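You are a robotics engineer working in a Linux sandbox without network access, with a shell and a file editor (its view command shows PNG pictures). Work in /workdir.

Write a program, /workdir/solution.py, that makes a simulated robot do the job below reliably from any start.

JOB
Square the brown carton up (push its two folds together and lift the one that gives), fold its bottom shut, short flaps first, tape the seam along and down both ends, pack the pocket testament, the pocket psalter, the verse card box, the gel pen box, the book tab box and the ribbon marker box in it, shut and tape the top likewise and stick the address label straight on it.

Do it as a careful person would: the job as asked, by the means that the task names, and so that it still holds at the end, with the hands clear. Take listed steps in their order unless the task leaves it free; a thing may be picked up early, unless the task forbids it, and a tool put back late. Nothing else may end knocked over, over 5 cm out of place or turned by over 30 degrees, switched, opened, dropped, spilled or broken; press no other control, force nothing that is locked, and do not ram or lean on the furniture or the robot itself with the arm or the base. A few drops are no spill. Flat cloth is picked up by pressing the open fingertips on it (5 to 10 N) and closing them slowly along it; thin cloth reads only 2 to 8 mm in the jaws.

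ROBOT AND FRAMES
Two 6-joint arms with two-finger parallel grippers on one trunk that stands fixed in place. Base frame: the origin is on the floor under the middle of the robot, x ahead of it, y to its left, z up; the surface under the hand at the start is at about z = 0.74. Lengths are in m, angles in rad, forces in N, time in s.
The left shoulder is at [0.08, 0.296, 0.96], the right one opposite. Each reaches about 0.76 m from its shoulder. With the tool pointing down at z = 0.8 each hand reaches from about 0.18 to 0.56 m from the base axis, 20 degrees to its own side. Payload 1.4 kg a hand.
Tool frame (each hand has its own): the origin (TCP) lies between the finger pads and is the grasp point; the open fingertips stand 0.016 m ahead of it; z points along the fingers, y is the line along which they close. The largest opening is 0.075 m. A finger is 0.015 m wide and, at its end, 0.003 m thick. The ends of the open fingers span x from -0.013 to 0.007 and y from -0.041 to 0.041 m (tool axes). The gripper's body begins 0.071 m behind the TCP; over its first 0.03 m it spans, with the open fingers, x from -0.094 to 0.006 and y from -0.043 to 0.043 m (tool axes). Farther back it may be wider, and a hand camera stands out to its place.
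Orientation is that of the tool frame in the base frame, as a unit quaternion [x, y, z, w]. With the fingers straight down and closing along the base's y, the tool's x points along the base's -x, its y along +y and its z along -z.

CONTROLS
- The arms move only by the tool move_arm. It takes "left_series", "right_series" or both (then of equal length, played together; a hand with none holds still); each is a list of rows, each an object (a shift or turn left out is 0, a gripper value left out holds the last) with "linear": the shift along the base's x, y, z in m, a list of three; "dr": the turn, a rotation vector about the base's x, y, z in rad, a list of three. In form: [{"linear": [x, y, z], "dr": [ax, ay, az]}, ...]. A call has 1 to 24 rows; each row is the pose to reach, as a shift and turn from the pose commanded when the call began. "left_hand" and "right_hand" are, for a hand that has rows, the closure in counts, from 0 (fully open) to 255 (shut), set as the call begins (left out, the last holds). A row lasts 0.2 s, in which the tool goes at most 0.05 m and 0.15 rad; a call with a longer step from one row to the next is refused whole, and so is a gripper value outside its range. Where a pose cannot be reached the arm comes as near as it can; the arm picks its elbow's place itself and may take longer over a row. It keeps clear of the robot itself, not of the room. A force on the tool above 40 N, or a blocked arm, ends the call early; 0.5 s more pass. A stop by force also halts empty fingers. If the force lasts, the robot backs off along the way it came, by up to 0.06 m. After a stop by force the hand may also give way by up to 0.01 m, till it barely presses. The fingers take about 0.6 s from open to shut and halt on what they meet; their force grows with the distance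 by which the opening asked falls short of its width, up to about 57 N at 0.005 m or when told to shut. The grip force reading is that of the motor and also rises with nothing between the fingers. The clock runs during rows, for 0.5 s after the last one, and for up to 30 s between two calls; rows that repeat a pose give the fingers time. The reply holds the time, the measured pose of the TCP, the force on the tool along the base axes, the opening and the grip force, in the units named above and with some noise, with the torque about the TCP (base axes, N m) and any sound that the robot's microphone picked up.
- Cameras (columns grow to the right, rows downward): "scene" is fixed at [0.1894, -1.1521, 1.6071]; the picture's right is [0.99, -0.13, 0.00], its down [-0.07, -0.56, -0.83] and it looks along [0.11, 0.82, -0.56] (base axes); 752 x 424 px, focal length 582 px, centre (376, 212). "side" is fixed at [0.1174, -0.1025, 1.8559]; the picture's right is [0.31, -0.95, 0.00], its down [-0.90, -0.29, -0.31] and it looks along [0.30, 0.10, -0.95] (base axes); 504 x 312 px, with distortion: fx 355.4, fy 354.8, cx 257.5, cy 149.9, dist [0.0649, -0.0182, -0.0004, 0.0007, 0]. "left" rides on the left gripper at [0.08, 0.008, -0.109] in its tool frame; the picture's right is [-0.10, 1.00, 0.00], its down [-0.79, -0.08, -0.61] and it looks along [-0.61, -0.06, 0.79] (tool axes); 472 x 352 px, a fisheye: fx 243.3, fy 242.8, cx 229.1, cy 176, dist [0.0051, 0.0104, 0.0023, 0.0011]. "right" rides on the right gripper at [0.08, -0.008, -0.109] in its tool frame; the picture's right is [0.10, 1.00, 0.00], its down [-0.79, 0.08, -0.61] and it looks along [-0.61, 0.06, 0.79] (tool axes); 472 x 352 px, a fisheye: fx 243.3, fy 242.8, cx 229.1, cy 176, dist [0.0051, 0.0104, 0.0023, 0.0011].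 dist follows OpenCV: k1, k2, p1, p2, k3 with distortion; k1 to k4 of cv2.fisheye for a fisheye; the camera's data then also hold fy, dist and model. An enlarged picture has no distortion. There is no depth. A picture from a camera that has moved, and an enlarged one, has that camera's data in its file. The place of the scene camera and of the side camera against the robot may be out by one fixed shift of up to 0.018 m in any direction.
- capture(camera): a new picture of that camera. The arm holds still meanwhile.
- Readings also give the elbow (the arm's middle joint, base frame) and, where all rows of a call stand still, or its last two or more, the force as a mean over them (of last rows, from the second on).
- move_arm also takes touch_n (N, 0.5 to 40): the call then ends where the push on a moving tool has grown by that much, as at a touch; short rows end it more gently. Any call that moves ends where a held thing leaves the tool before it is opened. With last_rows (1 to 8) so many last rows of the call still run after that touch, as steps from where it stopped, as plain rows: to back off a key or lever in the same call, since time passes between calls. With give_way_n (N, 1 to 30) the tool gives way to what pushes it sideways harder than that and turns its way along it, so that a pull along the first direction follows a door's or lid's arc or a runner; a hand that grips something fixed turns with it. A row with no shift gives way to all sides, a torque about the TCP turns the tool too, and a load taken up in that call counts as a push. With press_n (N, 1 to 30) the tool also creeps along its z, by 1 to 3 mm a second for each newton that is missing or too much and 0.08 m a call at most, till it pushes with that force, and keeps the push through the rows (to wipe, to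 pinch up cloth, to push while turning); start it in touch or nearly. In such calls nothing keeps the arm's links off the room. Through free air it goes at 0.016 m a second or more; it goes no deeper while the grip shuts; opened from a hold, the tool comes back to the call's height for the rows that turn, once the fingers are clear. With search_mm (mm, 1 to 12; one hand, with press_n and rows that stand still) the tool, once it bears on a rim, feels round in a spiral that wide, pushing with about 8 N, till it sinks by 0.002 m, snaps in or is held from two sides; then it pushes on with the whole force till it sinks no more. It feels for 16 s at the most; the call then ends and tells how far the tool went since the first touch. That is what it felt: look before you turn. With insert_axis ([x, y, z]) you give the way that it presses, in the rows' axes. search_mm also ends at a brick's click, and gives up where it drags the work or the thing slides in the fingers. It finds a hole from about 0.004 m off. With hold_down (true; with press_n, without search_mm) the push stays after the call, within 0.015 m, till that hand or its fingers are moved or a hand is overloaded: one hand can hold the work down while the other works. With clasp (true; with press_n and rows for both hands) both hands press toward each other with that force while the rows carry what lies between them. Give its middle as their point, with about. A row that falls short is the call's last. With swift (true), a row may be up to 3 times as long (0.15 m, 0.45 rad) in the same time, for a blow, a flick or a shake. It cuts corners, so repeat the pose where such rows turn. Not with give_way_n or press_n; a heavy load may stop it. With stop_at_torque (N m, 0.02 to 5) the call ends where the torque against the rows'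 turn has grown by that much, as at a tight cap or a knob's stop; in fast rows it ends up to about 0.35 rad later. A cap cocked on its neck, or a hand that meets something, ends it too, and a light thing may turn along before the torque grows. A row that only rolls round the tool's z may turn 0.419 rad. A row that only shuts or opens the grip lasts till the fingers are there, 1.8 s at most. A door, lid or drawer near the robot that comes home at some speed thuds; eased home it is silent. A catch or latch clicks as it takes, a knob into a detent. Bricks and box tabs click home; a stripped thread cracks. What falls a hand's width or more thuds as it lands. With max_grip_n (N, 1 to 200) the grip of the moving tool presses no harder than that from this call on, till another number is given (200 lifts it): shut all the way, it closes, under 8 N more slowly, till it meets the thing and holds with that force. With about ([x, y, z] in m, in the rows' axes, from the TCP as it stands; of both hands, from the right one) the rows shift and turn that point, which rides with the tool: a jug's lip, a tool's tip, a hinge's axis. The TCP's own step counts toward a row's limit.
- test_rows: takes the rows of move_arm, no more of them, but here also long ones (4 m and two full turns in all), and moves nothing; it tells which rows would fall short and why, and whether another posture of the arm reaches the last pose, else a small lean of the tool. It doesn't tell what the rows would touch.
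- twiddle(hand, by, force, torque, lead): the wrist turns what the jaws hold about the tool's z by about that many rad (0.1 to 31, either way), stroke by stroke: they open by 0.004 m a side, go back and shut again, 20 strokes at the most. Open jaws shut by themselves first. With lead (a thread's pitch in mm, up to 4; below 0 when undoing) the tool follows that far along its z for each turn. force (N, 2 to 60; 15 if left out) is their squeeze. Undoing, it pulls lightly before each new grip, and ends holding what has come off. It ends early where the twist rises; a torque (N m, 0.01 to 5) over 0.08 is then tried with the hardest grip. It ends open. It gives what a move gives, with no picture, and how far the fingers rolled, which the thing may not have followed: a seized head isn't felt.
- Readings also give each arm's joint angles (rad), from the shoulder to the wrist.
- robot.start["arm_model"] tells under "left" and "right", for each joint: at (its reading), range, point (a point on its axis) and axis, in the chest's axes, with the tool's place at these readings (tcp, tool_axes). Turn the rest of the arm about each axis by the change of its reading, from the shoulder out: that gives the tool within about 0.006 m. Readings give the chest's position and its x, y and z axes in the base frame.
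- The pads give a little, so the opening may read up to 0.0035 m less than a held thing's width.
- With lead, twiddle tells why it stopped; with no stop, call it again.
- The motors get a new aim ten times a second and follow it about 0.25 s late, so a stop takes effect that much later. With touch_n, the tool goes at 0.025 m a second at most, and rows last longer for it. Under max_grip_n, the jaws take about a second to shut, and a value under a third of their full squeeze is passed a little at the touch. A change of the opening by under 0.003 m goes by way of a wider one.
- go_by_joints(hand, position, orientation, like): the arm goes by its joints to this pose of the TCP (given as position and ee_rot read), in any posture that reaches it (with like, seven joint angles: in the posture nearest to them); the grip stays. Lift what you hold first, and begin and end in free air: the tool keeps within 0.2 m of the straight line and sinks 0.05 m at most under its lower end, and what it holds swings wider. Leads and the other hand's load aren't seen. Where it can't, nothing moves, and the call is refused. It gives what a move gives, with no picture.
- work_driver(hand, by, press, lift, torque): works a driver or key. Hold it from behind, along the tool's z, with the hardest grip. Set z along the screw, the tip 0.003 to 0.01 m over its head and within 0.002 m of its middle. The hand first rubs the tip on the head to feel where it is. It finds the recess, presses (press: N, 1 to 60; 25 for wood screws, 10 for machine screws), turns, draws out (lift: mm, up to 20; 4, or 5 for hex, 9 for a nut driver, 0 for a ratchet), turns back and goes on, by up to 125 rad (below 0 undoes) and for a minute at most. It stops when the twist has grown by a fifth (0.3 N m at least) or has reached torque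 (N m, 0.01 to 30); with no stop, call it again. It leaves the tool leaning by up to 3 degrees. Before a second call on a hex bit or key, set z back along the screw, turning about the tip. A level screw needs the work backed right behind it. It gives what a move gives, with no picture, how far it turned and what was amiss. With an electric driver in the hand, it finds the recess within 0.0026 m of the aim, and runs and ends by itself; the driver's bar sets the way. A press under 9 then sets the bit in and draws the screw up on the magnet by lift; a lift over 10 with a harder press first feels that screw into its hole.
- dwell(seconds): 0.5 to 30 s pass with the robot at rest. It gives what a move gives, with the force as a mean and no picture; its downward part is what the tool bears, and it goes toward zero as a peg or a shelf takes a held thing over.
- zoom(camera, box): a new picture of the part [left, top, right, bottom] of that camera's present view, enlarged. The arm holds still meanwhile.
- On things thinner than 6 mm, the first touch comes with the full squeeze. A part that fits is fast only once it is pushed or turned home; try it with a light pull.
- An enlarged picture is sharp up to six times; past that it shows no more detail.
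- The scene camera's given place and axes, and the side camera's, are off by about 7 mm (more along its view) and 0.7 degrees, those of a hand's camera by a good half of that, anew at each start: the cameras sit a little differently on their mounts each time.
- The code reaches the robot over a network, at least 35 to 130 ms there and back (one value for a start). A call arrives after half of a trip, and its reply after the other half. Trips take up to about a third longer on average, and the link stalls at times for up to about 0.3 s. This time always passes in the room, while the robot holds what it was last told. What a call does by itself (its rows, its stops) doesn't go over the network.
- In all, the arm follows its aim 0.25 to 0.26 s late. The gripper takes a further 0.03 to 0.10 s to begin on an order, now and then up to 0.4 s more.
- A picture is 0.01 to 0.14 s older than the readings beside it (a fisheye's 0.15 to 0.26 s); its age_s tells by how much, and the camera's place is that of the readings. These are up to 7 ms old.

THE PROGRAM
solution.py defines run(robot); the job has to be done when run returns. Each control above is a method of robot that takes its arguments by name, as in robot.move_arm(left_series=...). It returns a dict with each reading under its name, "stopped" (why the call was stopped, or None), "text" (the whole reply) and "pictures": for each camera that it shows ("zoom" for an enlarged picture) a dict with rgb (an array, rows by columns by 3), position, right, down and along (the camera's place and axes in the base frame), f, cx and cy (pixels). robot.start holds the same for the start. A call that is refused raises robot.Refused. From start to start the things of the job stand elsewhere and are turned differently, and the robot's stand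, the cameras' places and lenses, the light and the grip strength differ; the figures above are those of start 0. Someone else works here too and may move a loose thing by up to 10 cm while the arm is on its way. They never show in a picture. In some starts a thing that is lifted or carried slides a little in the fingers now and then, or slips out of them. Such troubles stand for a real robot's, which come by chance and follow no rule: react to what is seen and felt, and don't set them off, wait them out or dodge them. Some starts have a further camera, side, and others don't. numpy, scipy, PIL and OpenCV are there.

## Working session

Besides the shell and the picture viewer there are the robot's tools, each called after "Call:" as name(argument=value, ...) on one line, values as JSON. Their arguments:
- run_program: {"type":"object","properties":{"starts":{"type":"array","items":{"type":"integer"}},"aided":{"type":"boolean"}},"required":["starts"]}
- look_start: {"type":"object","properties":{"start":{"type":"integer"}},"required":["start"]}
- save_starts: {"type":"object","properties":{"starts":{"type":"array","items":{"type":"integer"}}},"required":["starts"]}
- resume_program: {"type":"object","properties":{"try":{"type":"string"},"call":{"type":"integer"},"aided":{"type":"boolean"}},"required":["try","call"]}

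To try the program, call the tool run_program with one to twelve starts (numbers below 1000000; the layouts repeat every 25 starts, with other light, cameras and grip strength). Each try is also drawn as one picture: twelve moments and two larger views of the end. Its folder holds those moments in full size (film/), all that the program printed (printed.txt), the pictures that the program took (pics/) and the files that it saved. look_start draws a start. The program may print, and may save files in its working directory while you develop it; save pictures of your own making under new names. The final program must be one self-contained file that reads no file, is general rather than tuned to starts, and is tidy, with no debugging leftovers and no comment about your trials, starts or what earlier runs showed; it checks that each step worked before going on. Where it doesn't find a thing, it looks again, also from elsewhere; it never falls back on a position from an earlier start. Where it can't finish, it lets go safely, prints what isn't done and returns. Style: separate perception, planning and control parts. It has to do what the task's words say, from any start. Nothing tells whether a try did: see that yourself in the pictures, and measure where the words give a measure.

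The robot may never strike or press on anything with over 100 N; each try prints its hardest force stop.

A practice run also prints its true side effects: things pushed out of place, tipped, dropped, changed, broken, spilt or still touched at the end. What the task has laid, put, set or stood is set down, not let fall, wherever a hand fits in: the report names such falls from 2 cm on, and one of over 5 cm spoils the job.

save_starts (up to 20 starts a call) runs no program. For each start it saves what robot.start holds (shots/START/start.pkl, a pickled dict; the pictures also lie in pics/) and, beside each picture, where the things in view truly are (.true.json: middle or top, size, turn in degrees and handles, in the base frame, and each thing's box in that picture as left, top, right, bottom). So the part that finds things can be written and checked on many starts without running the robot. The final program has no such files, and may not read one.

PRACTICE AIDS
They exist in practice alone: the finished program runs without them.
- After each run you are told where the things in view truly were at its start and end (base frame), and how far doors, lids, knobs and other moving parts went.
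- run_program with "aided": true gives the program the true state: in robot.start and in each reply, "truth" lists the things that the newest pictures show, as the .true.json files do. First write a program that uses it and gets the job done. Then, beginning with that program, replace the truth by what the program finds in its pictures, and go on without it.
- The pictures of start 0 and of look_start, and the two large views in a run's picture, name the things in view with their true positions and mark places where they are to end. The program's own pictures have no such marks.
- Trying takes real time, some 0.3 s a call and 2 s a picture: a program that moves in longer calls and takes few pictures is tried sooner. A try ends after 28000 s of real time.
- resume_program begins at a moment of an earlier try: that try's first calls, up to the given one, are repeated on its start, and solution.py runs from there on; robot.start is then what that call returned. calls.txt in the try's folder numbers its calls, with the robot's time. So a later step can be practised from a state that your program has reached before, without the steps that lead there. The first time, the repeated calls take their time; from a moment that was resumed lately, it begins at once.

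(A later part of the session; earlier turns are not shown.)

```bash
cd /workdir && cat src/50_planning.py src/60_control.py
```

```text
# ======================================================================================
# Planning: clearances, routes and the tuning of manoeuvres
# ======================================================================================

# A point of the tool that bears on a surface, where it is expected, and the surface's normal.
Contact = namedtuple("Contact", "point spot normal")


@dataclass
class Move:
    """Paths of one or both hands, played together."""

    paths: dict
    step: float = 0.04                                  # the longest shift in one row
    rest: int = 0                                       # rows of standing still at the end
    opening: dict = field(default_factory=dict)         # set as the move begins
    touch: tuple = ()                                   # what fingertips and load may touch
    ignore: tuple = ()                                  # what moves along, or is gone by then
    feel: dict = field(default_factory=dict)            # pressing hands -> the Contact at the end, or None

    def of(self, hand):
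        """One hand's share of the move."""
        return replace(self, paths={hand: self.paths[hand]},
                       opening={h: width for h, width in self.opening.items() if h == hand})


def gaps(centres, radii, solids):
    """The clearance between balls (... x n x 3) and the nearest solid."""
    nearest = np.full(centres.shape[:-1], 1.0)
    for solid in solids:
        local = np.abs((centres - origin(solid.pose)) @ solid.pose[:3, :3])
        if solid.form == "drum":
            local = vec(np.hypot(local[..., 0], local[..., 1]), 0, local[..., 2])
        beyond = local - solid.half
        nearest = np.minimum(nearest, norm(np.maximum(beyond, 0)) + np.minimum(beyond.max(-1), 0))
    return nearest - radii


def ball_gaps(a, a_radii, b, b_radii):
    squares = (a * a).sum(-1)[..., None] + (b * b).sum(-1)[..., None, :]
    distances = np.sqrt(np.maximum(squares - 2 * a @ np.swapaxes(b, -1, -2), 0))
    return (distances - a_radii[:, None] - b_radii).min((-1, -2))


def filling_balls(solids):
    centres, radii = [np.zeros((0, 3))], []
    for solid in solids:
        radius = max(solid.half.min(), 0.01)
        spans = np.maximum(solid.half - radius, 0) * (0.8 if solid.form == "drum" else 1.0)
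        axes = [np.linspace(-span, span, 1 + int(np.ceil(span / radius / 1.5))) for span in spans]
        grid = np.stack(np.meshgrid(*axes), -1).reshape(-1, 3)
        centres.append(place(solid.pose, grid))
        radii += [radius] * len(grid)
    return np.concatenate(centres), np.array(radii)


class Planner:
    """Rates moves by their room: 1 or more is comfortable, under 0 collides or is out of reach."""

    JOINT_ROOM, FREE_ROOM, WORK_ROOM, ARM_ROOM, SELF_ROOM = 0.1, 0.02, 0.008, 0.05, 0.02

    def __init__(self, world):
        self.world = world
        self.obstacles = world.obstacles()
        self.loads = {hand: filling_balls(world.load.get(hand, ())) for hand in HANDS}
        self.tools = {hand: world.tool(hand) for hand in HANDS}
        self.random = np.random.default_rng(0)

    def rooms(self, move, tools, opening):
        """The room of each pose (columns) in each respect (rows)."""
        near = [s for name, group in self.obstacles.items() for s in group
                if name in move.touch and name not in move.ignore]
        far = [s for name, group in self.obstacles.items() for s in group
               if name not in move.touch + move.ignore]
        rows, true, nominal = [], [], []
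        for hand, arm in self.world.arms.items():
            poses = path(move.paths.get(hand, tools[hand]))
            q, joint_room = arm.posture(poses)
            load, load_radii = self.loads[hand]
            balls = np.concatenate([arm.balls(q, opening[hand]), place(poses, load)], 1)
            radii = np.r_[BALL_RADIUS, load_radii]
            true += [balls, radii]
            nominal += [arm.balls(q, opening[hand], true=False), BALL_RADIUS]
            if hand in move.paths:
                held = np.arange(len(BALL_RADIUS), len(radii))
                whole, body, limb, tool = ((balls[:, part], radii[part]) for part in (
                    np.r_[MOVING_BALLS, held], BODY_BALLS, LIMB_BALLS, np.r_[TOOL_BALLS, held]))
                free = np.c_[gaps(*whole, far + STAND), gaps(*nominal[-2:], STAND)[:, MOVING_BALLS]]
                rows += [joint_room / self.JOINT_ROOM, free.min(-1) / self.FREE_ROOM,
                         gaps(*body, near).min(-1) / self.WORK_ROOM,
                         ball_gaps(*limb, *tool) / self.SELF_ROOM]
        return np.array(rows + [np.minimum(ball_gaps(*true), ball_gaps(*nominal)) / self.ARM_ROOM])

    def clearance(self, hand):
        """How far the arm and its load are now from the nearest thing."""
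        return self.rooms(Move({hand: self.tools[hand]}), self.tools, self.world.opening)[1, 0] * self.FREE_ROOM

    def rate(self, moves):
        """The least room of a manoeuvre, and a cost that sums up what is lacking."""
        tools, opening = dict(self.tools), dict(self.world.opening)
        least = []
        for move in moves.values():
            opening.update(move.opening)
            least += list(self.rooms(move, tools, opening).min(1))
            tools.update({hand: path(poses)[-1] for hand, poses in move.paths.items()})
        return min(least), (np.maximum(1 - np.array(least), 0) ** 2).sum()

    def descend(self, rate, starts, spread, low, high, rounds):
        """Random descent on the cost until the room is comfortable; gives room and argument."""
        room, cost, best = min(((*rate(x), x) for x in starts), key=lambda result: result[1])
        for _ in range(rounds):
            if room >= 0.95:
                break
            chosen = self.random.random(len(best)) < max(0.4, 1.5 / len(best))
            size = 10 ** self.random.uniform(-1.3, 0)
            x = np.clip(best + size * chosen * self.random.normal(0, spread, len(best)), low, high)
            result = rate(x)
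            if result[1] < cost:
                (room, cost), best = result, x
        return room, best

    def tune(self, build, rounds=250, **ranges):
        """The manoeuvre build(**values) with most room; ranges are (preferred, low, high)."""
        preferred, low, high = np.array(list(ranges.values()), float).T

        def rate(x):
            room, cost = self.rate(build(**dict(zip(ranges, x))))
            return room, cost + 0.3 * (((x - preferred) / (high - low)) ** 2).sum()

        room, best = self.descend(rate, [preferred], (high - low) / 2, low, high, rounds)
        values = dict(zip(ranges, best))
        return Plan(room, values, build(**values))

    def route(self, hand, goal, opening):
        """A path through free air from where the hand is to the goal, or None."""
        arm = self.world.arms[hand]
        first, last = arm.posture(path(self.tools[hand], goal))[0]
        opening = {**self.world.opening, hand: max(opening, self.world.opening[hand])}
        ends = self.rooms(Move({hand: path(self.tools[hand], goal)}), self.tools, opening)

        def through(vias):
            corners = np.vstack([first, vias.reshape(2, 6), last])
            marks = np.r_[0, np.cumsum(np.abs(np.diff(corners, axis=0) * LEVERS).max(1) + 1e-6)]
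            along = np.linspace(0, marks[-1], 2 + int(marks[-1] / 0.02))
            q = np.stack([np.interp(along, marks, joint) for joint in corners.T], 1)
            return arm.tool(q, sag=0.0), along

        def rate(vias):
            poses, along = through(vias)
            # Close to the ends no more room is asked for than the ends themselves have.
            asked = np.minimum(ends[:, :1] + 6 * along, ends[:, 1:] + 6 * (along[-1] - along))
            room = self.rooms(Move({hand: poses}), self.tools, opening) + 1 - np.minimum(asked, 1)
            return room.min(), (np.maximum(1 - room, 0) ** 2).sum() + along[-1]

        straight = np.linspace(first, last, 4)[1:3]
        starts = [(straight + lift * RAISE).ravel() for lift in (0, 0.2, 0.4, 0.7)]
        low, high = np.tile(JOINT_LOW + 0.1, 2), np.tile(JOINT_HIGH - 0.1, 2)
        room, vias = self.descend(rate, np.clip(starts, low, high), 0.6, low, high, 500)
        return through(vias)[0][1:] if room > 0.4 else None


Plan = namedtuple("Plan", "room values moves")
LEVERS = np.array([0.45, 0.45, 0.35, 0.25, 0.2, 0.15])      # how far a joint's turn moves the hand
RAISE = np.array([0, -1.0, 0, 0, 0, 0])                     # the joint motion that lifts the hand

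GAZE = at(0.08, 0, -0.109) @ Ry(-17)        # the middle of what a hand's camera sees past the fingers


def bearing(world, hand, target):
    """The direction, as a yaw, in which a point lies from an arm's foot."""
    outward = target - origin(world.arms[hand].foot)
    return np.degrees(np.arctan2(outward[1], outward[0]))


def plan_look(world, hand, target, distance, tilt, swing=0.0, roll=0.0):
    """Aim a hand's camera at a point, tilted from the vertical and swung out of the arm's plane."""
    facing = shift(target) @ Rz(bearing(world, hand, target))

    def build(distance, tilt, swing, roll):
        gaze = facing @ Rz(swing) @ Ry(-tilt) @ DOWN @ at(z=-distance) @ Rz(roll)
        return {"hover": Move({hand: gaze @ inverse(GAZE)})}

    return Planner(world).tune(build, distance=(distance, distance - 0.06, distance + 0.1),
                               tilt=(tilt, tilt - 35, tilt + 35), swing=(swing, swing - 35, swing + 35),
                               roll=(roll, roll - 30, roll + 30))


def plan_stand_back(world, hand):
    """Take a hand away from the carton; an empty one faces it from there."""
    if hand == "right" and world.hold is not None:
        return Plan(1.0, {}, {"hover": Move({hand: world.arms[hand].tool(GUN_STANDBY)})})
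    return plan_look(world, hand, origin(world.carton.middle), 0.42, 48, 15 * (hand == "right"))


GUN_STANDBY = np.array([-0.75, -0.35, -0.35, 0.45, 0.0, 0.0])

# Distance, tilt, swing and roll of the left hand's looks at the flat carton that together
# reveal the arm's errors; the right hand's are their mirror images.
CALIBRATION_LOOKS = ((0.27, 55, -50, 0), (0.3, 30, -25, 30), (0.27, 55, 0, 30), (0.35, 45, 25, 60),
                     (0.27, 55, -25, -60), (0.27, 45, -25, -90), (0.27, 45, 0, -30),
                     (0.27, 45, 50, -60), (0.27, 30, 75, -30))
# ======================================================================================
# Control
# ======================================================================================

class Control:
    """Plays moves on the robot and keeps the latest readings."""

    ROWS = 24
    LEAST_ROOM = -0.7       # the covering balls are this much more cautious than need be

    def __init__(self, robot, world):
        self.robot, self.world = robot, world
        self.reply = robot.start
        for hand in HANDS:
            world.aim[hand] = self.reading(hand)

    def reading(self, hand):
        return tool_reading(self.reply, hand)

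    def tool(self, hand):
        """Where the tool truly is, as far as the readings tell."""
        return self.world.arms[hand].true(self.reading(hand))

    def width(self, hand):
        return self.reply[f"{hand}_gripper_width"]

    def wait(self, seconds):
        self.reply = self.robot.dwell(seconds=seconds)

    def zoom(self, hand, box):
        self.wait(0.5)      # pictures lag behind the readings
        return self.robot.zoom(camera=hand, box=box)["pictures"]["zoom"]

    def play(self, *moves, **options):
        """Play moves one after the other; a stop or a row that falls short is a setback.

        As long as a hand presses on a surface, its moves are shifted to where that was last felt.
        """
        trim = {}
        for move in moves:
            trim = {hand: trim.get(hand, vec()) * (hand in move.feel) for hand in move.paths}
            self.follow(replace(move, paths={h: shift(trim[h]) @ poses for h, poses in move.paths.items()}), options)
            for hand, contact in move.feel.items():
                if contact:
                    off = place(self.tool(hand), [contact.point])[0] - contact.spot
                    require(abs(off @ contact.normal) < 0.033, f"the {hand} hand has found nothing to press on")
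                    trim[hand] += (off - trim[hand]) @ contact.normal * contact.normal

    def follow(self, move, options):
        arms, aim = self.world.arms, self.world.aim
        spin = min(0.13, 0.04 + 3 * move.step)
        true = subdivide({hand: path(self.world.tool(hand), poses)
                          for hand, poses in move.paths.items()}, move.step, spin)
        rows = subdivide({hand: path(aim[hand], arms[hand].reading(poses[1:]))
                          for hand, poses in true.items()}, 0.048, 0.145)
        rows = {hand: path(poses[1:], *[poses[-1]] * move.rest) for hand, poses in rows.items()}
        self.world.opening.update(move.opening)
        closures = {f"{hand}_hand": int(round(255 * (1 - opening / FULL_OPENING)))
                    for hand, opening in move.opening.items()}
        for first in range(0, max(map(len, rows.values())), self.ROWS):
            batch = {hand: poses[first:first + self.ROWS] for hand, poses in rows.items()}
            self.send(batch, {**closures, **options})

    def send(self, rows, options):
        series = {}
        for hand, poses in rows.items():
            steps = zip(*difference(self.world.aim[hand], poses))
            series[f"{hand}_series"] = [{"linear": move.tolist(), "dr": spin.tolist()}
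                                        for move, spin in steps]
        try:
            self.reply = self.robot.move_arm(**series, **options)
        except self.robot.Refused as refusal:
            raise Setback(refusal) from refusal
        lines = self.reply["text"].splitlines()
        trouble = self.reply["stopped"] or next((l for l in lines if "out of reach" in l), None)
        for hand, poses in rows.items():
            self.world.aim[hand] = self.reading(hand) if trouble else poses[-1]
        if trouble:
            raise Setback(trouble)

    def grip(self, hand, force=200):
        """Shut the fingers with at most that force; gives the width of what they hold."""
        still = Move({hand: self.world.tool(hand)}, rest=5, opening={hand: 0.0})
        self.play(still, max_grip_n=force)
        self.world.opening[hand] = self.width(hand)
        return self.width(hand)

    def grasp(self, hand, force, width):
        """Grip a thing of that width; if it is missed, open again."""
        if abs(self.grip(hand, force) - width) > 0.006:
            self.release(hand, min(width + 0.03, FULL_OPENING))
            raise Setback("the fingers have missed")

    def release(self, hand, opening):
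        self.world.load.pop(hand, None)
        self.play(Move({hand: self.world.tool(hand)}, rest=2, opening={hand: opening}), max_grip_n=200)

    def go(self, move):
        """Bring the hands to the poses of a move, one after the other, through free air."""
        waiting = list(move.paths)
        for rounds_left in (1, 0):
            for hand in list(waiting):
                own = move.of(hand)
                way = Planner(self.world).route(hand, path(own.paths[hand])[0], own.opening.get(hand, 0))
                if way is not None:
                    self.play(Move({hand: way}, 0.048, opening=own.opening))
                    waiting.remove(hand)
            require(not waiting or (rounds_left and len(waiting) < len(move.paths)), "a hand has no free way")

    def begin(self, plan):
        """Go to the start of a manoeuvre; gives its other moves."""
        require(plan.room > self.LEAST_ROOM, "there is no room for the hands")
        moves = dict(plan.moves)
        self.go(moves.pop("hover"))
        return moves

    def stand_back(self, *hands):
        for hand in hands or HANDS:
            self.begin(plan_stand_back(self.world, hand))

    def withdraw(self):
        """After a setback, draw each hand that is near something back and up."""
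        for hand in HANDS:
            tool = self.world.tool(hand)
            if Planner(self.world).clearance(hand) < 0.03:
                back = tool @ at(z=0 if hand in self.world.load else -0.03)
                with suppress(Setback):
                    self.play(Move({hand: at(z=[0.01, 0.07]) @ back}, 0.015))
```

```bash
cd /workdir && cat src/00_head.py src/10_geometry.py src/30_things.py src/52_plan_carton.py
```

```text
"""Set up, pack, tape and label a shipping carton with two arms.

The file has five parts: models (geometry, arms, things), perception, planning,
control, and the job, which strings the steps together and checks each of them.
Poses are 4 x 4 matrices in the base frame; a stack of them is a path. Lengths
are in metres and forces in newtons; angles are in degrees, except joint angles.
"""
from collections import namedtuple
from contextlib import contextmanager, suppress
from copy import copy
from dataclasses import dataclass, field, replace
from functools import partial

import cv2
import numpy as np
from scipy.optimize import least_squares
from scipy.spatial.transform import Rotation

HANDS = ("left", "right")
SIDE = {"left": 1.0, "right": -1.0}
TABLE = 0.74


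class Setback(Exception):
    """A step did not have its effect, or cannot be carried out."""


def require(condition, complaint):
    if not condition:
        raise Setback(complaint)
# ======================================================================================
# Models: geometry
# ======================================================================================

def vec(x=0.0, y=0.0, z=0.0):
    return np.stack(np.broadcast_arrays(x, y, z), -1).astype(float)


def norm(v):
    return np.linalg.norm(v, axis=-1)


def unit(v):
    return v / (norm(v)[..., None] + 1e-12)


def identity(shape):
    T = np.empty(shape + (4, 4))
    T[...] = np.eye(4)
    return T


def shift(v):
    T = identity(np.shape(v)[:-1])
    T[..., :3, 3] = v
    return T


def at(x=0.0, y=0.0, z=0.0):
    return shift(vec(x, y, z))


def turn(axis, degrees):
    T = identity(np.shape(degrees))
    i, j = (axis + 1) % 3, (axis + 2) % 3
    T[..., i, i] = T[..., j, j] = cos(degrees)
    T[..., j, i] = sin(degrees)
    T[..., i, j] = -sin(degrees)
    return T


def Rx(degrees):
    return turn(0, degrees)


def Ry(degrees):
    return turn(1, degrees)


def Rz(degrees):
    return turn(2, degrees)


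def sin(degrees):
    return np.sin(np.radians(degrees))


def cos(degrees):
    return np.cos(np.radians(degrees))


def twist(x):
    """The pose with shift x[:3] and rotation vector x[3:]."""
    x = np.array(x, float)
    T = shift(x[..., :3])
    T[..., :3, :3] = Rotation.from_rotvec(x[..., 3:]).as_matrix()
    return T


def inverse(T):
    U = identity(T.shape[:-2])
    U[..., :3, :3] = np.swapaxes(T[..., :3, :3], -1, -2)
    U[..., :3, 3] = -rotate(U, origin(T))
    return U


def origin(T):
    return T[..., :3, 3]


def rotate(T, v):
    return (T[..., :3, :3] @ np.asarray(v, float)[..., None])[..., 0]


def place(T, points):
    """Points (n x 3) given in the frame T, in the frame that T is given in."""
    return np.asarray(points, float) @ np.swapaxes(T[..., :3, :3], -1, -2) + T[..., None, :3, 3]


def difference(A, B):
    """The shift and the rotation vector, in base axes, that lead from A to B."""
    R = B[..., :3, :3] @ np.swapaxes(A[..., :3, :3], -1, -2)
    return origin(B) - origin(A), Rotation.from_matrix(R).as_rotvec()


def blend(A, B, share):
    move, spin = difference(A, B)
    share = np.asarray(share, float)[..., None]
    T = shift(origin(A) + share * move)
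    T[..., :3, :3] = Rotation.from_rotvec(share * spin).as_matrix() @ A[..., :3, :3]
    return T


def heading(T):
    return np.degrees(np.arctan2(T[..., 1, 0], T[..., 0, 0]))


def on_table(x, y, yaw=0.0):
    return at(x, y, TABLE) @ Rz(yaw)


def path(*poses):
    """Poses and paths joined into one path."""
    return np.concatenate([np.reshape(T, (-1, 4, 4)) for T in poses])


def subdivide(paths, step, spin):
    """Paths of equal length, cut alike into steps of at most step (m) and spin (rad)."""
    steps = [difference(P[:-1], P[1:]) for P in paths.values()]
    need = np.max([np.maximum(norm(m) / step, norm(s) / spin) for m, s in steps], axis=0)
    counts = np.maximum(np.ceil(need), 1).astype(int)
    leg = np.repeat(np.arange(len(counts)), counts)
    share = np.concatenate([np.arange(1, n + 1) / n for n in counts])
    return {name: path(P[0], blend(P[leg], P[leg + 1], share)) for name, P in paths.items()}
# ======================================================================================
# Models: the things of the job
# ======================================================================================

# A convex part of a thing; its form is "box", "drum" (round about z) or "sheet" (thin in z).
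Solid = namedtuple("Solid", "pose half colour form", defaults=(None, "box"))

UNIT_BOX = np.array([(x, y, z) for z in (-1, 1) for x in (-1, 1) for y in (-1, 1)], float)
UNIT_DRUM = np.array([(cos(a), sin(a), z) for z in (-1, 1) for a in range(0, 360, 12)])


def corners_of(solid):
    return place(solid.pose, solid.half * (UNIT_DRUM if solid.form == "drum" else UNIT_BOX))


def moved(T, solids):
    return [solid._replace(pose=T @ solid.pose) for solid in solids]


BOARD = 0.0033
HALF_LENGTH, HALF_WIDTH = 0.1117, 0.0767        # to the middle of the walls' board
END_WALL = HALF_LENGTH + BOARD / 2
LONG_HINGE, SHORT_HINGE = 0.051, 0.0475         # flap hinges, from half the carton's height
FLAP = 0.075
FLAT = 2.3                                      # the wall angle of the carton as it comes

# Length, width, height and colour of what is to be packed.
ITEMS = {"pocket testament": (0.088, 0.056, 0.024, "maroon"),
         "pocket psalter": (0.084, 0.054, 0.018, "blue"),
         "verse card box": (0.088, 0.052, 0.024, "green"),
         "gel pen box": (0.145, 0.044, 0.022, "orange"),
         "book tab box": (0.070, 0.040, 0.020, "pink"),
         "ribbon marker box": (0.100, 0.036, 0.020, "purple")}


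@dataclass(frozen=True)
class Carton:
    """The carton's state.

    ground: the frame on the table under the middle of its lowest wall or end, y along its length.
    tumbles: quarter turns about y from lying with its bottom toward the robot.
    wall: the angle of the short walls, 90 when squared.
    bottom, top: the angles of the flaps on the front, left, back and right walls, 90 when shut.
    """

    ground: np.ndarray
    tumbles: int = 0
    wall: float = FLAT
    bottom: tuple = (0, 0, 0, 0)
    top: tuple = (0, 0, 0, 0)

    @property
    def middle(self):
        """The level frame in the middle of the squared carton."""
        lying = HALF_WIDTH + BOARD / 2
        heights = (lying, LONG_HINGE + FLAP, lying, LONG_HINGE + BOARD / 2 + 0.0005)
        return self.ground @ at(z=heights[self.tumbles])

    @property
    def mouth(self):
        """The level frame on the middle of the upper end's seam."""
        return self.middle @ at(z=LONG_HINGE + BOARD / 2)

    @property
    def loose(self):
        """Whether it is still an open tube, which can be bent out of square."""
        return min(self.bottom) < 25

    @property
    def upper_flaps(self):
        """The angles of the near, far, left and right flaps of the end that is up."""
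        front, left, back, right = self.bottom if self.tumbles == 1 else self.top
        return (front, back, left, right) if self.tumbles == 1 else (back, front, left, right)

    def with_upper_flaps(self, near, far, left, right):
        if self.tumbles == 1:
            return replace(self, bottom=(near, left, far, right))
        return replace(self, top=(far, left, near, right))

    def solids(self):
        body = self.middle @ Ry(90 * self.tumbles)
        rise = 2 * HALF_WIDTH * vec(0, -cos(self.wall), sin(self.wall))
        rise[2] += BOARD * max(0.0, cos(self.wall)) ** 8
        right, left = vec(0, -HALF_LENGTH, -HALF_WIDTH), vec(0, HALF_LENGTH, -HALF_WIDTH)
        corners = [right, left, left + rise, right + rise, right]
        parts = []
        for i in range(4):
            run = corners[i + 1] - corners[i]
            slope = np.degrees(np.arctan2(run[2], run[1]))
            wall = body @ shift(corners[i] + run / 2) @ Rx(slope)
            hinge, half = (LONG_HINGE, SHORT_HINGE)[i % 2], norm(run) / 2 - BOARD / 2
            parts.append(Solid(wall, vec(hinge, half, BOARD / 2), "card", "sheet"))
            for end, angle in ((-1, self.bottom[i]), (1, self.top[i])):
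                flap = wall @ at(end * hinge) @ Ry(-end * angle) @ at(end * FLAP / 2)
                parts.append(Solid(flap, vec(FLAP / 2, half - 0.003, BOARD / 2), "card", "sheet"))
        return parts


def item_solids(name, ground):
    """An item lying on the frame ground, its length along x."""
    *size, colour = ITEMS[name]
    return [Solid(ground @ at(z=size[2] / 2), np.array(size) / 2, colour)]


# The gun's frame lies in the middle of its roller: x from the handle toward the roller, z along
# the roller (up as it lies on the table). It lays tape while it travels toward its -y.
ROLLER = 0.012
GUN_HALF_WIDTH = 0.029
GUN_HANDLE_Y = 0.0335
GUN_HANDLE_THICKNESS = 0.022
GUN_WEIGHT, GUN_BALANCE = 4.5, (-0.125, 0.05, 0)
GRIP_ALONG = -0.245                 # where the handle is held


def gun_grip(pitch, along=0.0, across=0.0):
    """The tool in the gun's frame; at pitch 0 it points down on the lying gun."""
    return at(GRIP_ALONG + along, GUN_HANDLE_Y, across) @ Ry(-pitch) @ DOWN


def gun_solids(gun, tape="tape"):
    return [Solid(gun @ at(-0.233, GUN_HANDLE_Y), vec(0.062, 0.011, 0.015), "red"),
            Solid(gun @ at(-0.1055, 0.0605), vec(0.053, 0.053, 0.024), tape, "drum"),
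            Solid(gun @ at(-0.1055, 0.0605, 0.0245), vec(0.038, 0.038, 0.0005), "red", "drum"),
            Solid(gun, vec(ROLLER, ROLLER, 0.024), tape, "drum"),
            Solid(gun @ at(-0.036, 0.04) @ Rz(-62), vec(0.052, 0.001, 0.024), tape)]


LABEL_HEIGHT = 0.075                # of the feeder's top over the table


def label_solids(label):
    """The label, its length along x."""
    return [Solid(label, vec(0.05, 0.031, 0.0002), "white", "sheet")]


def feeder_solids(label):
    return [Solid(label @ at(0.034, 0, -LABEL_HEIGHT / 2), vec(0.054, 0.047, LABEL_HEIGHT / 2), "slate")]


STAND = [Solid(at(0.0, 0, 0.829), vec(0.152, 0.455, 0.042)), Solid(at(-0.07, 0, 1.3), vec(0.04, 0.04, 0.45))]


def fixed_solids(flat):
    """The table, and a slanted keep-out zone behind the flat carton, where the sheet leans."""
    x, y, _ = origin(flat.ground @ at(y=-HALF_WIDTH))
    return [Solid(at(0.6, 0, TABLE - 0.1), vec(1.0, 1.5, 0.1)),
            Solid(on_table(x + 0.165, y) @ Ry(25) @ at(0.1, 0, 0.15), vec(0.1, 0.17, 0.15))]


@dataclass
class World:
    """All that the program believes about the robot and the table."""

    arms: dict = field(default_factory=lambda: {hand: Arm(hand) for hand in HANDS})
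    aim: dict = field(default_factory=dict)         # hand -> commanded pose, as the robot reads
    opening: dict = field(default_factory=lambda: dict.fromkeys(HANDS, FULL_OPENING))
    load: dict = field(default_factory=dict)        # hand -> held solids, in the tool frame
    fixed: list = field(default_factory=list)
    items: dict = field(default_factory=dict)       # name -> ground frame, while on the table
    packed: dict = field(default_factory=dict)      # name -> ground frame, in that of the carton
    carton: Carton = None
    zone: tuple = None                              # least and greatest x, then y, for the carton
    gun: np.ndarray = None                          # while it lies on the table
    gun_home: np.ndarray = None
    hold: np.ndarray = None                         # the arguments of gun_grip, while it is held
    feeder: np.ndarray = None                       # the label's frame on its feeder

    def tool(self, hand):
        return self.arms[hand].true(self.aim[hand])

    def hold_gun(self, hold):
        self.gun, self.hold = None, np.array(hold, float)
        self.load["right"] = gun_solids(inverse(gun_grip(*hold)))

    def obstacles(self):
        groups = {name: item_solids(name, ground) for name, ground in self.items.items()}
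        groups["table"], groups["fixed"] = self.fixed[:1], self.fixed[1:]
        groups["packed"] = [solid for name, berth in self.packed.items()
                            for solid in item_solids(name, self.carton.ground @ berth)]
        for name, state, solids in (("carton", self.carton, Carton.solids),
                                    ("gun", self.gun, gun_solids),
                                    ("feeder", self.feeder, feeder_solids)):
            if state is not None:
                groups[name] = solids(state)
        return groups
# ======================================================================================
# Planning: squaring, tumbling and shutting the carton
# ======================================================================================

WORK_X, WORK_Y = (0.385, 0.385, 0.40, 0.43), -0.05      # the best place, by the carton's tumbles
LEFT_FOLD = 0.114
CLASP, LIGHT_CLASP = 11.0, 5.5      # the lighter one cannot buckle the carton while it is open
FLAP_PUSH = 9.5
FLANKS = {"left": (-0.69, 0.17, -0.7), "right": (0, -0.15, -0.99)}     # in the tool frame
ROOF = 48                           # the angle at which folded long flaps come to rest
OVERFOLD = 153                      # a flap bent this far springs back to level


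def wall_corner(angle):
    """Where the right fold is (y, z) when the short walls stand at that angle."""
    return -0.108 - 0.15 * cos(angle), 0.003 + 0.15 * sin(angle)


def brace(ground, pitch, y=LEFT_FOLD, z=0.0):
    """The left hand's shut fingers, set on the table against the left fold."""
    return ground @ at(0, y, z + 0.005 * sin(pitch)) @ Rx(-35) @ Ry(-pitch) @ DOWN @ at(y=0.002) @ FROM_TIP


def prop(ground, y, z, roll, pitch, depth=0.0):
    """The right hand's shut fingers, their flank against the right fold."""
    return ground @ at(0, y, z) @ Rx(roll) @ Ry(-pitch) @ DOWN @ at(0, -0.003 - 0.18 * depth, depth) @ FROM_TIP


def plan_crack(world, most):
    """Push the folds together with up to that force while lifting the right one; then work the creases."""
    ground, (left, right) = world.carton.ground, world.arms.values()
    work = dict(touch=("table",), ignore=("carton",))

    def build(left_pitch, right_pitch, left_x, right_x):
        on_left, on_right = partial(brace, ground @ at(left_x), left_pitch), partial(prop, ground @ at(right_x))

        def squeeze(lift, force):
            push = rotate(ground, unit(vec(left_x - right_x, 0.37, -lift - 0.005))) * force
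            return {"left": left.pressing(on_left(), -push),
                    "right": right.pressing(on_right(-0.256, 0.004 + lift, -5, right_pitch), push)}

        angle = np.r_[15:76:5, 70:29:-10]
        force = np.r_[np.interp(angle[:13], [15, 30, 50], [18, 12, 5]), [1] * 5]
        y, z = wall_corner(angle)
        push = rotate(ground, unit(vec(left_x - right_x, LEFT_FOLD - y, 0.003 - z))) * force[:, None]
        share = (angle - 15) / 75
        arc = on_right(y - 0.001, z, -5 - 10 * share, right_pitch + (12 - right_pitch / 2) * share,
                       0.004 - 0.002 * share)
        return {"hover": Move({"left": on_left(0.125, 0.05), "right": on_right(-0.27, 0.05, -5, right_pitch)},
                              opening=dict.fromkeys(HANDS, 0.0)),
                "lower": Move({"left": on_left(z=0.012), "right": on_right(-0.27, 0.004, -5, right_pitch)},
                              0.02, **work),
                "brace": Move({"left": on_left(z=-0.0005)}, 0.004, 1, **work),
                "meet": Move({"right": on_right(-0.253, 0.004, -5, right_pitch)}, 0.005, 1, **work),
                "load": Move(squeeze(0, 6), 0.008, **work),
                "lift": Move(squeeze(0.025, 14), 0.008, **work),
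                "crack": Move(squeeze(0.025, most), 0.006, 1, **work),
                "crease": Move({"left": left.pressing(on_left(z=0 * z), -push * (1, 1, 0)),
                                "right": right.pressing(arc, push)}, 0.016, **work),
                "free": Move({"left": on_left([0.118, 0.125], np.array([0.005, 0.05])),
                              "right": shift(rotate(ground, vec(0, -0.015, [0, 0.05]))) @ arc[-1]}, **work)}

    return Planner(world).tune(build, left_pitch=(0, 0, 20), right_pitch=(0, -10, 20),
                               left_x=(0, -0.03, 0.025), right_x=(0, -0.03, 0.025))


def plan_raise(world):
    """Straddle the lifted fold and carry it past upright, so that it springs back square."""
    start, (left, right) = world.carton.ground, world.arms.values()
    first = world.carton.wall
    work = dict(touch=("table",), ignore=("carton",))

    def build(y, left_pitch, right_pitch):
        end = on_table(start[0, 3], y)

        def fork(ground, angle, roll, lift=0.0, back=0.0):
            fold_y, fold_z = wall_corner(angle)
            return (ground @ at(0, fold_y + 0.043 - back, fold_z + 0.002 + lift) @ Rx(roll) @ Ry(-right_pitch)
                    @ DOWN @ at(-0.004, -0.025) @ FROM_TIP)

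        def over(angle, down, sideways=0.0):
            tool = fork(end, angle, np.interp(angle, [100, 135], [25, 10]))
            return {"right": right.pressing(tool, vec(0, sideways, -down))}

        up = np.linspace(first, 100, 24)
        ground = blend(start, end, np.interp(up, [55, 92], [0, 1]))
        lift = np.interp(up, [45, 55, 92, 100], [0, 0.008, 0.008, 0])
        push = rotate(ground, vec(y=np.interp(up, [30, 50, 90], [2, 6, 4])))
        carry = fork(ground, up, 25, 0.005 + lift, np.interp(up, [60, 90], [-0.008, 0]))
        on, back = np.arange(103, 137, 3), np.arange(135, 89, -5)
        return {"hover": Move({"left": brace(start, left_pitch, 0.125, 0.05),
                               "right": fork(start, first, 25, 0.04, 0.01)},
                              opening={"left": 0.0, "right": 0.05}, **work),
                "lower": Move({"left": brace(start, left_pitch, z=0.012),
                               "right": fork(start, first, 25, 0.005, 0.01)}, 0.02, **work),
                "brace": Move({"left": brace(start, left_pitch)}, 0.004, **work),
                "raise": Move({"left": left.pressing(brace(ground, left_pitch, z=lift), -push),
                               "right": right.pressing(carry, push)}, 0.01, 1, **work),
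                "pin": Move(over(101, 13, 2.5), 0.005, 1, **work),
                "clear": Move({"left": at(0, [0.015, 0.05, 0.16], [0.015, 0.1, 0.14])
                               @ brace(end, left_pitch)}, **work),
                "over": Move(over(on, np.interp(on, [100, 135], [13, 10]),
                                  np.interp(on, [100, 120], [2.5, 0])), 0.012, 22, **work),
                "back": Move(over(back, np.interp(back, [90, 135], [1, 5])), 0.015, **work),
                "free": Move({"right": at(0, [-0.02, -0.1], 0.045) @ over(90, 0)["right"]}, 0.015, **work)}

    low, high = world.zone[3] - 0.08, world.zone[3] - 0.01
    return Planner(world).tune(build, y=(np.clip(WORK_Y, low + 0.02, high - 0.02), low, high),
                               left_pitch=(0, 0, 25), right_pitch=(10, 5, 25))


def work_place(world, tumbles):
    """The ranges of x, y and yaw in which the hands and the tape gun reach all of the carton."""
    slack = np.array([0, -1, 1]) * (1 if tumbles % 2 else 3)
    x = np.clip(np.clip(WORK_X[tumbles], *world.zone[:2]) + 0.015 * slack, *world.zone[:2])
    y = np.clip(np.clip(WORK_Y, *world.zone[2:]) + (0, 0.015, 0.03) * slack, *world.zone[2:])
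    return dict(x=x, y=y, yaw=np.interp(y[0], [-0.12, -0.05, 0.03], [1, 4, 8.5]) + 3 * slack)


def destination(plan):
    return on_table(*(plan.values[key] for key in ("x", "y", "yaw")))


def at_work_place(world):
    ground = world.carton.ground
    ranges = np.array(list(work_place(world, world.carton.tumbles).values()))
    now = np.r_[origin(ground)[:2], heading(ground)]
    return np.all(np.abs(now - np.clip(now, ranges[:, 1], ranges[:, 2])) < (0.018, 0.025, 5))


def plan_carry(world, tumbles):
    """Clasp the carton by its short walls and bring it to the work place, close over the table.

    tumbles: 1 to give it a quarter turn on the way, top away from the robot, else 0.
    """
    carton = world.carton
    clasp = LIGHT_CLASP if carton.loose else CLASP + len(world.packed)
    top_edge = SHORT_HINGE if carton.tumbles % 2 else HALF_WIDTH
    work = dict(ignore=("carton", "packed"))

    def build(x, y, yaw, margin, nearer, spread, left_dip, right_dip, left_cone, right_cone, cone_gain):
        goal = replace(carton, ground=on_table(x, y, yaw), tumbles=carton.tumbles + tumbles)
        grasps = {"left": (left_dip, left_cone), "right": (right_dip, right_cone)}
        spot = at(-nearer, 0, top_edge - margin - spread / 2 * max(abs(cos(left_dip)), abs(cos(right_dip))))

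        def body(share):
            return blend(carton.middle, goal.middle, share) @ Ry(90 * (carton.tumbles + tumbles * share))

        def hands(share, gap=0.0, force=0.0, lift=0.0):
            share, paths = np.asarray(share, float), {}
            skew = (90 - carton.wall) * np.maximum(1 - 3 * share, 0)
            for hand, (dip, cone) in grasps.items():
                s, cone = SIDE[hand], np.minimum(cone + cone_gain * share, 48)
                wall = (at(z=lift) @ body(share) @ at(0, s * HALF_LENGTH, -HALF_WIDTH) @ Rx(skew)
                        @ at(0, s * (BOARD / 2 + np.asarray(gap)), HALF_WIDTH) @ Ry(-90 * carton.tumbles))
                tool = wall @ spot @ Ry(dip - 90) @ Rx(s * (cone - 90)) @ Rz(90 * s) @ DOWN @ at(-0.006) @ FROM_TIP
                paths[hand] = world.arms[hand].pressing(tool, rotate(body(share), vec(y=-s * np.asarray(force))))
            return paths

        share = np.linspace(0, 1, 7)
        swept = place(body(share) @ inverse(body(0)), all_corners(carton.solids()))
        lift = TABLE + 0.012 + 0.006 * tumbles - swept[..., 2].min(1)
        walls = {hand: Contact(TIP, place(tool, [TIP])[0], rotate(carton.ground, vec(y=1)))
                 for hand, tool in hands(0).items()}
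        return {"hover": Move(hands(0, 0.03, lift=0.02), opening=dict.fromkeys(HANDS, spread)),
                "near": Move(hands(0, 0.012), 0.02, **work),
                "clasp": Move(hands([0, 0], force=[0, clasp]), 0.006, 1, feel=walls, **work),
                "turn": Move(hands(share, force=clasp, lift=lift), 0.015, feel=dict.fromkeys(HANDS), **work),
                "land": Move(hands(1, force=clasp, lift=-0.001), 0.004, 1, feel=dict.fromkeys(HANDS), **work),
                "free": Move(hands([1, 1], [0.009, 0.018], lift=[0.006, 0.035]), 0.012, **work)}

    return Planner(world).tune(
        build, 400, **work_place(world, carton.tumbles + tumbles),
        margin=(0.55 * top_edge, 0.023, 0.66 * top_edge), nearer=(0.022 * (carton.tumbles == 2), -0.012, 0.03),
        spread=(0.052, 0.04, 0.057), left_dip=(38, 10, 65), right_dip=(28, 10, 65), left_cone=(35, 25, 46),
        right_cone=(42 if carton.tumbles == 2 else 35, 25, 46), cone_gain=(5 * tumbles, -10, 20))


def plan_true_up(world, overshoot):
    """Pinch the upright short flaps of the skewed carton, and bend it past square for a while."""
    carton = world.carton
    walls = np.r_[np.linspace(carton.wall, 90 + overshoot, 6), 90 + overshoot / 2, 90]
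    work = dict(ignore=("carton",))

    def build(x, y, yaw, swing, left_pitch, right_pitch, left_x, right_x):
        def corner(wall):
            return HALF_WIDTH * vec(-sin(wall), cos(wall))

        start = carton.middle @ at(-HALF_WIDTH) @ shift(-corner(carton.wall))
        goal = replace(carton, ground=on_table(x, y, yaw - swing * (walls - 90))).middle
        middle = path(blend(start, goal[5], np.linspace(0, 1, 6)), goal[6:])
        ways = {hand: middle @ shift(corner(walls) + vec(y=SIDE[hand] * HALF_LENGTH)) @ Rz(walls - 90)
                @ at(HALF_WIDTH + along, 0, SHORT_HINGE + FLAP - 0.016) @ Ry(-pitch) @ DOWN
                for hand, pitch, along in (("left", left_pitch, left_x), ("right", right_pitch, right_x))}

        def hands(part, lift=0.0):
            return {hand: at(z=lift) @ way[part] for hand, way in ways.items()}

        return {"hover": Move(hands(0, 0.055), opening=dict.fromkeys(HANDS, 0.05)),
                "lower": Move(hands(0), 0.02, 1, touch=("carton",)),
                "pinch": Move(hands(0), rest=5, opening=dict.fromkeys(HANDS, 0.0), **work),
                "bend": Move(hands(slice(6)), 0.01, 15, **work),
                "back": Move(hands(slice(6, 8)), 0.01, **work),
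                "open": Move(hands(7), rest=3, opening=dict.fromkeys(HANDS, 0.05), **work),
                "free": Move(hands(7, 0.055), 0.02, **work)}

    return Planner(world).tune(build, **work_place(world, 1), swing=(0.7, 0, 1), left_pitch=(20, 0, 38),
                               right_pitch=(20, 0, 38), left_x=(0, -0.035, 0.035), right_x=(0, -0.035, 0.035))


def on_short_flap(world, hand, angle, force=0.0, x=-0.015, radius=0.05, attitude=None):
    """A fingertip on the outside of the short flap on the hand's side."""
    s, angle, middle = SIDE[hand], np.asarray(angle, float), world.carton.middle
    along, out = vec(0, -s * sin(angle), cos(angle)), vec(0, s * cos(angle), sin(angle))
    spot = vec(x, s * HALF_LENGTH, SHORT_HINGE) + radius * along + 0.003 * out
    if attitude is None:
        attitude = Rx(-s * np.interp(angle, [0, 110, OVERFOLD], [42, 24, 8])) @ Ry(-11)
    push = -rotate(middle, out) * (np.clip(angle / 30, 0, 1) * force)[..., None]
    return world.arms[hand].pressing(middle @ shift(spot) @ attitude @ DOWN @ FROM_TIP, push)


def plan_short_flaps(world):
    """Fold the short flaps in.

    A short flap stays level only if it is bent far into the carton. Over the goods there is no
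    room for that, so there the right one is pinned down until the near flap covers it.
    """
    work = dict(ignore=("carton", "packed"))
    left, right = (partial(on_short_flap, world, hand) for hand in HANDS)
    fold, bend, back = np.linspace(-5, 108, 10), np.linspace(117, OVERFOLD, 5), [130, 110, 90, 90]
    out = at(z=[0, 0, 0, 0.105])

    def build(pin_x, pin_lean):
        moves = {"hover": Move({"left": at(y=0.03) @ left(0), "right": at(y=-0.03) @ right(0)},
                               opening=dict.fromkeys(HANDS, 0.0)),
                 "fold": Move({"left": left(fold, 3.5), "right": right(fold, 3.5)}, 0.01, **work)}
        if not world.packed:
            return {**moves,
                    "bend": Move({"left": left(bend, 3.5), "right": right(bend, 3.5)}, 0.012, 25, **work),
                    "out": Move({"left": out @ left(back), "right": out @ right(back)}, 0.03, **work)}
        pin = partial(right, x=pin_x, radius=0.055, attitude=Rx(pin_lean) @ Ry(-5) @ Rz(90))
        return {**moves,
                "bend": Move({"left": left(bend, 3.5)}, 0.012, 25, **work),
                "out": Move({"left": out @ left(back), "right": at(z=[0, 0, 0.04, 0.08]) @ right([80, 55, 55, 55])},
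                            0.03, **work),
                "turn": Move({"right": at(z=[0.08, 0]) @ pin(52)}, **work),
                "pin": Move({"right": pin([70, 90, 109, 109], [0, 2, 3, 12])}, 0.012, **work),
                "unpin": Move({"right": at(z=[0.01, 0.06, 0.125]) @ pin(109)}, 0.02, **work)}

    return Planner(world).tune(build, 30, pin_x=(0.028, 0.02, 0.04), pin_lean=(25, 12, 38))


def on_long_flap(world, hand, y, attitude, angle, force=0.0):
    """The left fingers on the near long flap, or the right ones on the far one.

    Two fingertips that face each other leave the empty carton in place. A lone one would slide
    down its flap, so there a slanted flank bears on the free edge until the tip takes over.
    """
    s, angle, middle = SIDE[hand], np.asarray(angle, float), world.carton.middle
    along, out = vec(s * sin(angle), 0, cos(angle)), vec(-s * cos(angle), 0, sin(angle))
    tip, steep = (FLAP - 0.019) * along + 0.004 * out, angle
    if world.packed:
        flank = unit(rotate(attitude, FLANKS[hand]) * (1, 0, 1))
        overlap = np.interp(angle, [0, 25], [0.032, 0.022])[..., None]
        tip = FLAP * along - overlap * flank + vec(-s * 0.004, 0, 0.003)
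        tip += out * np.maximum(0.003 - (tip * out).sum(-1, keepdims=True), 0)
        steep = np.maximum(np.degrees(np.arccos(flank[..., 2])) - 8, angle)
    push = vec(s * cos(steep), 0, -sin(steep)) * (np.clip(angle / 18, 0, 1) * force)[..., None]
    tool = middle @ at(-s * HALF_WIDTH, y, LONG_HINGE) @ shift(tip) @ attitude @ FROM_TIP
    return world.arms[hand].pressing(tool, rotate(middle, push))


def plan_long_flaps(world):
    """Fold the long flaps down; they spring back to lean toward each other like a roof."""
    work = dict(ignore=("carton", "packed"))
    near_y, far_y = (0.012, -0.025) if world.packed else (0.004, -0.004)

    def build(near_pitch, near_lean, far_pitch, far_lean):
        def hands(angle, force=0.0, lift=0.0):
            pitch = np.maximum(near_pitch, np.interp(angle, [45, 72, 90], [0, 18, 42]))
            near = on_long_flap(world, "left", near_y, Rx(-near_lean) @ Ry(-pitch) @ DOWN, angle, force)
            far = on_long_flap(world, "right", far_y, Rx(far_lean) @ Ry(-far_pitch) @ DOWN, angle, force)
            return {"left": at(z=lift) @ near, "right": at(z=lift) @ far}

        return {"hover": Move(hands(-14, lift=0.045), opening=dict.fromkeys(HANDS, 0.0)),
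                "lower": Move(hands(-14), 0.015, **work),
                "fold": Move(hands(np.linspace(0, 90, 11), FLAP_PUSH), 0.008, **work),
                "press": Move(hands(90, FLAP_PUSH + 5), 0.008, 20, **work),
                "free": Move(hands([75, 60, 45, 35, 35], lift=[0, 0, 0, 0.01, 0.06]), 0.015, **work)}

    near_pitch, far_pitch = ((3, -3, 9), (32, 26, 38)) if world.packed else ((42, 38, 50), (-12, -20, 6))
    return Planner(world).tune(build, 100, near_pitch=near_pitch, near_lean=(46, 38, 54),
                               far_pitch=far_pitch, far_lean=(52, 42, 60))
```

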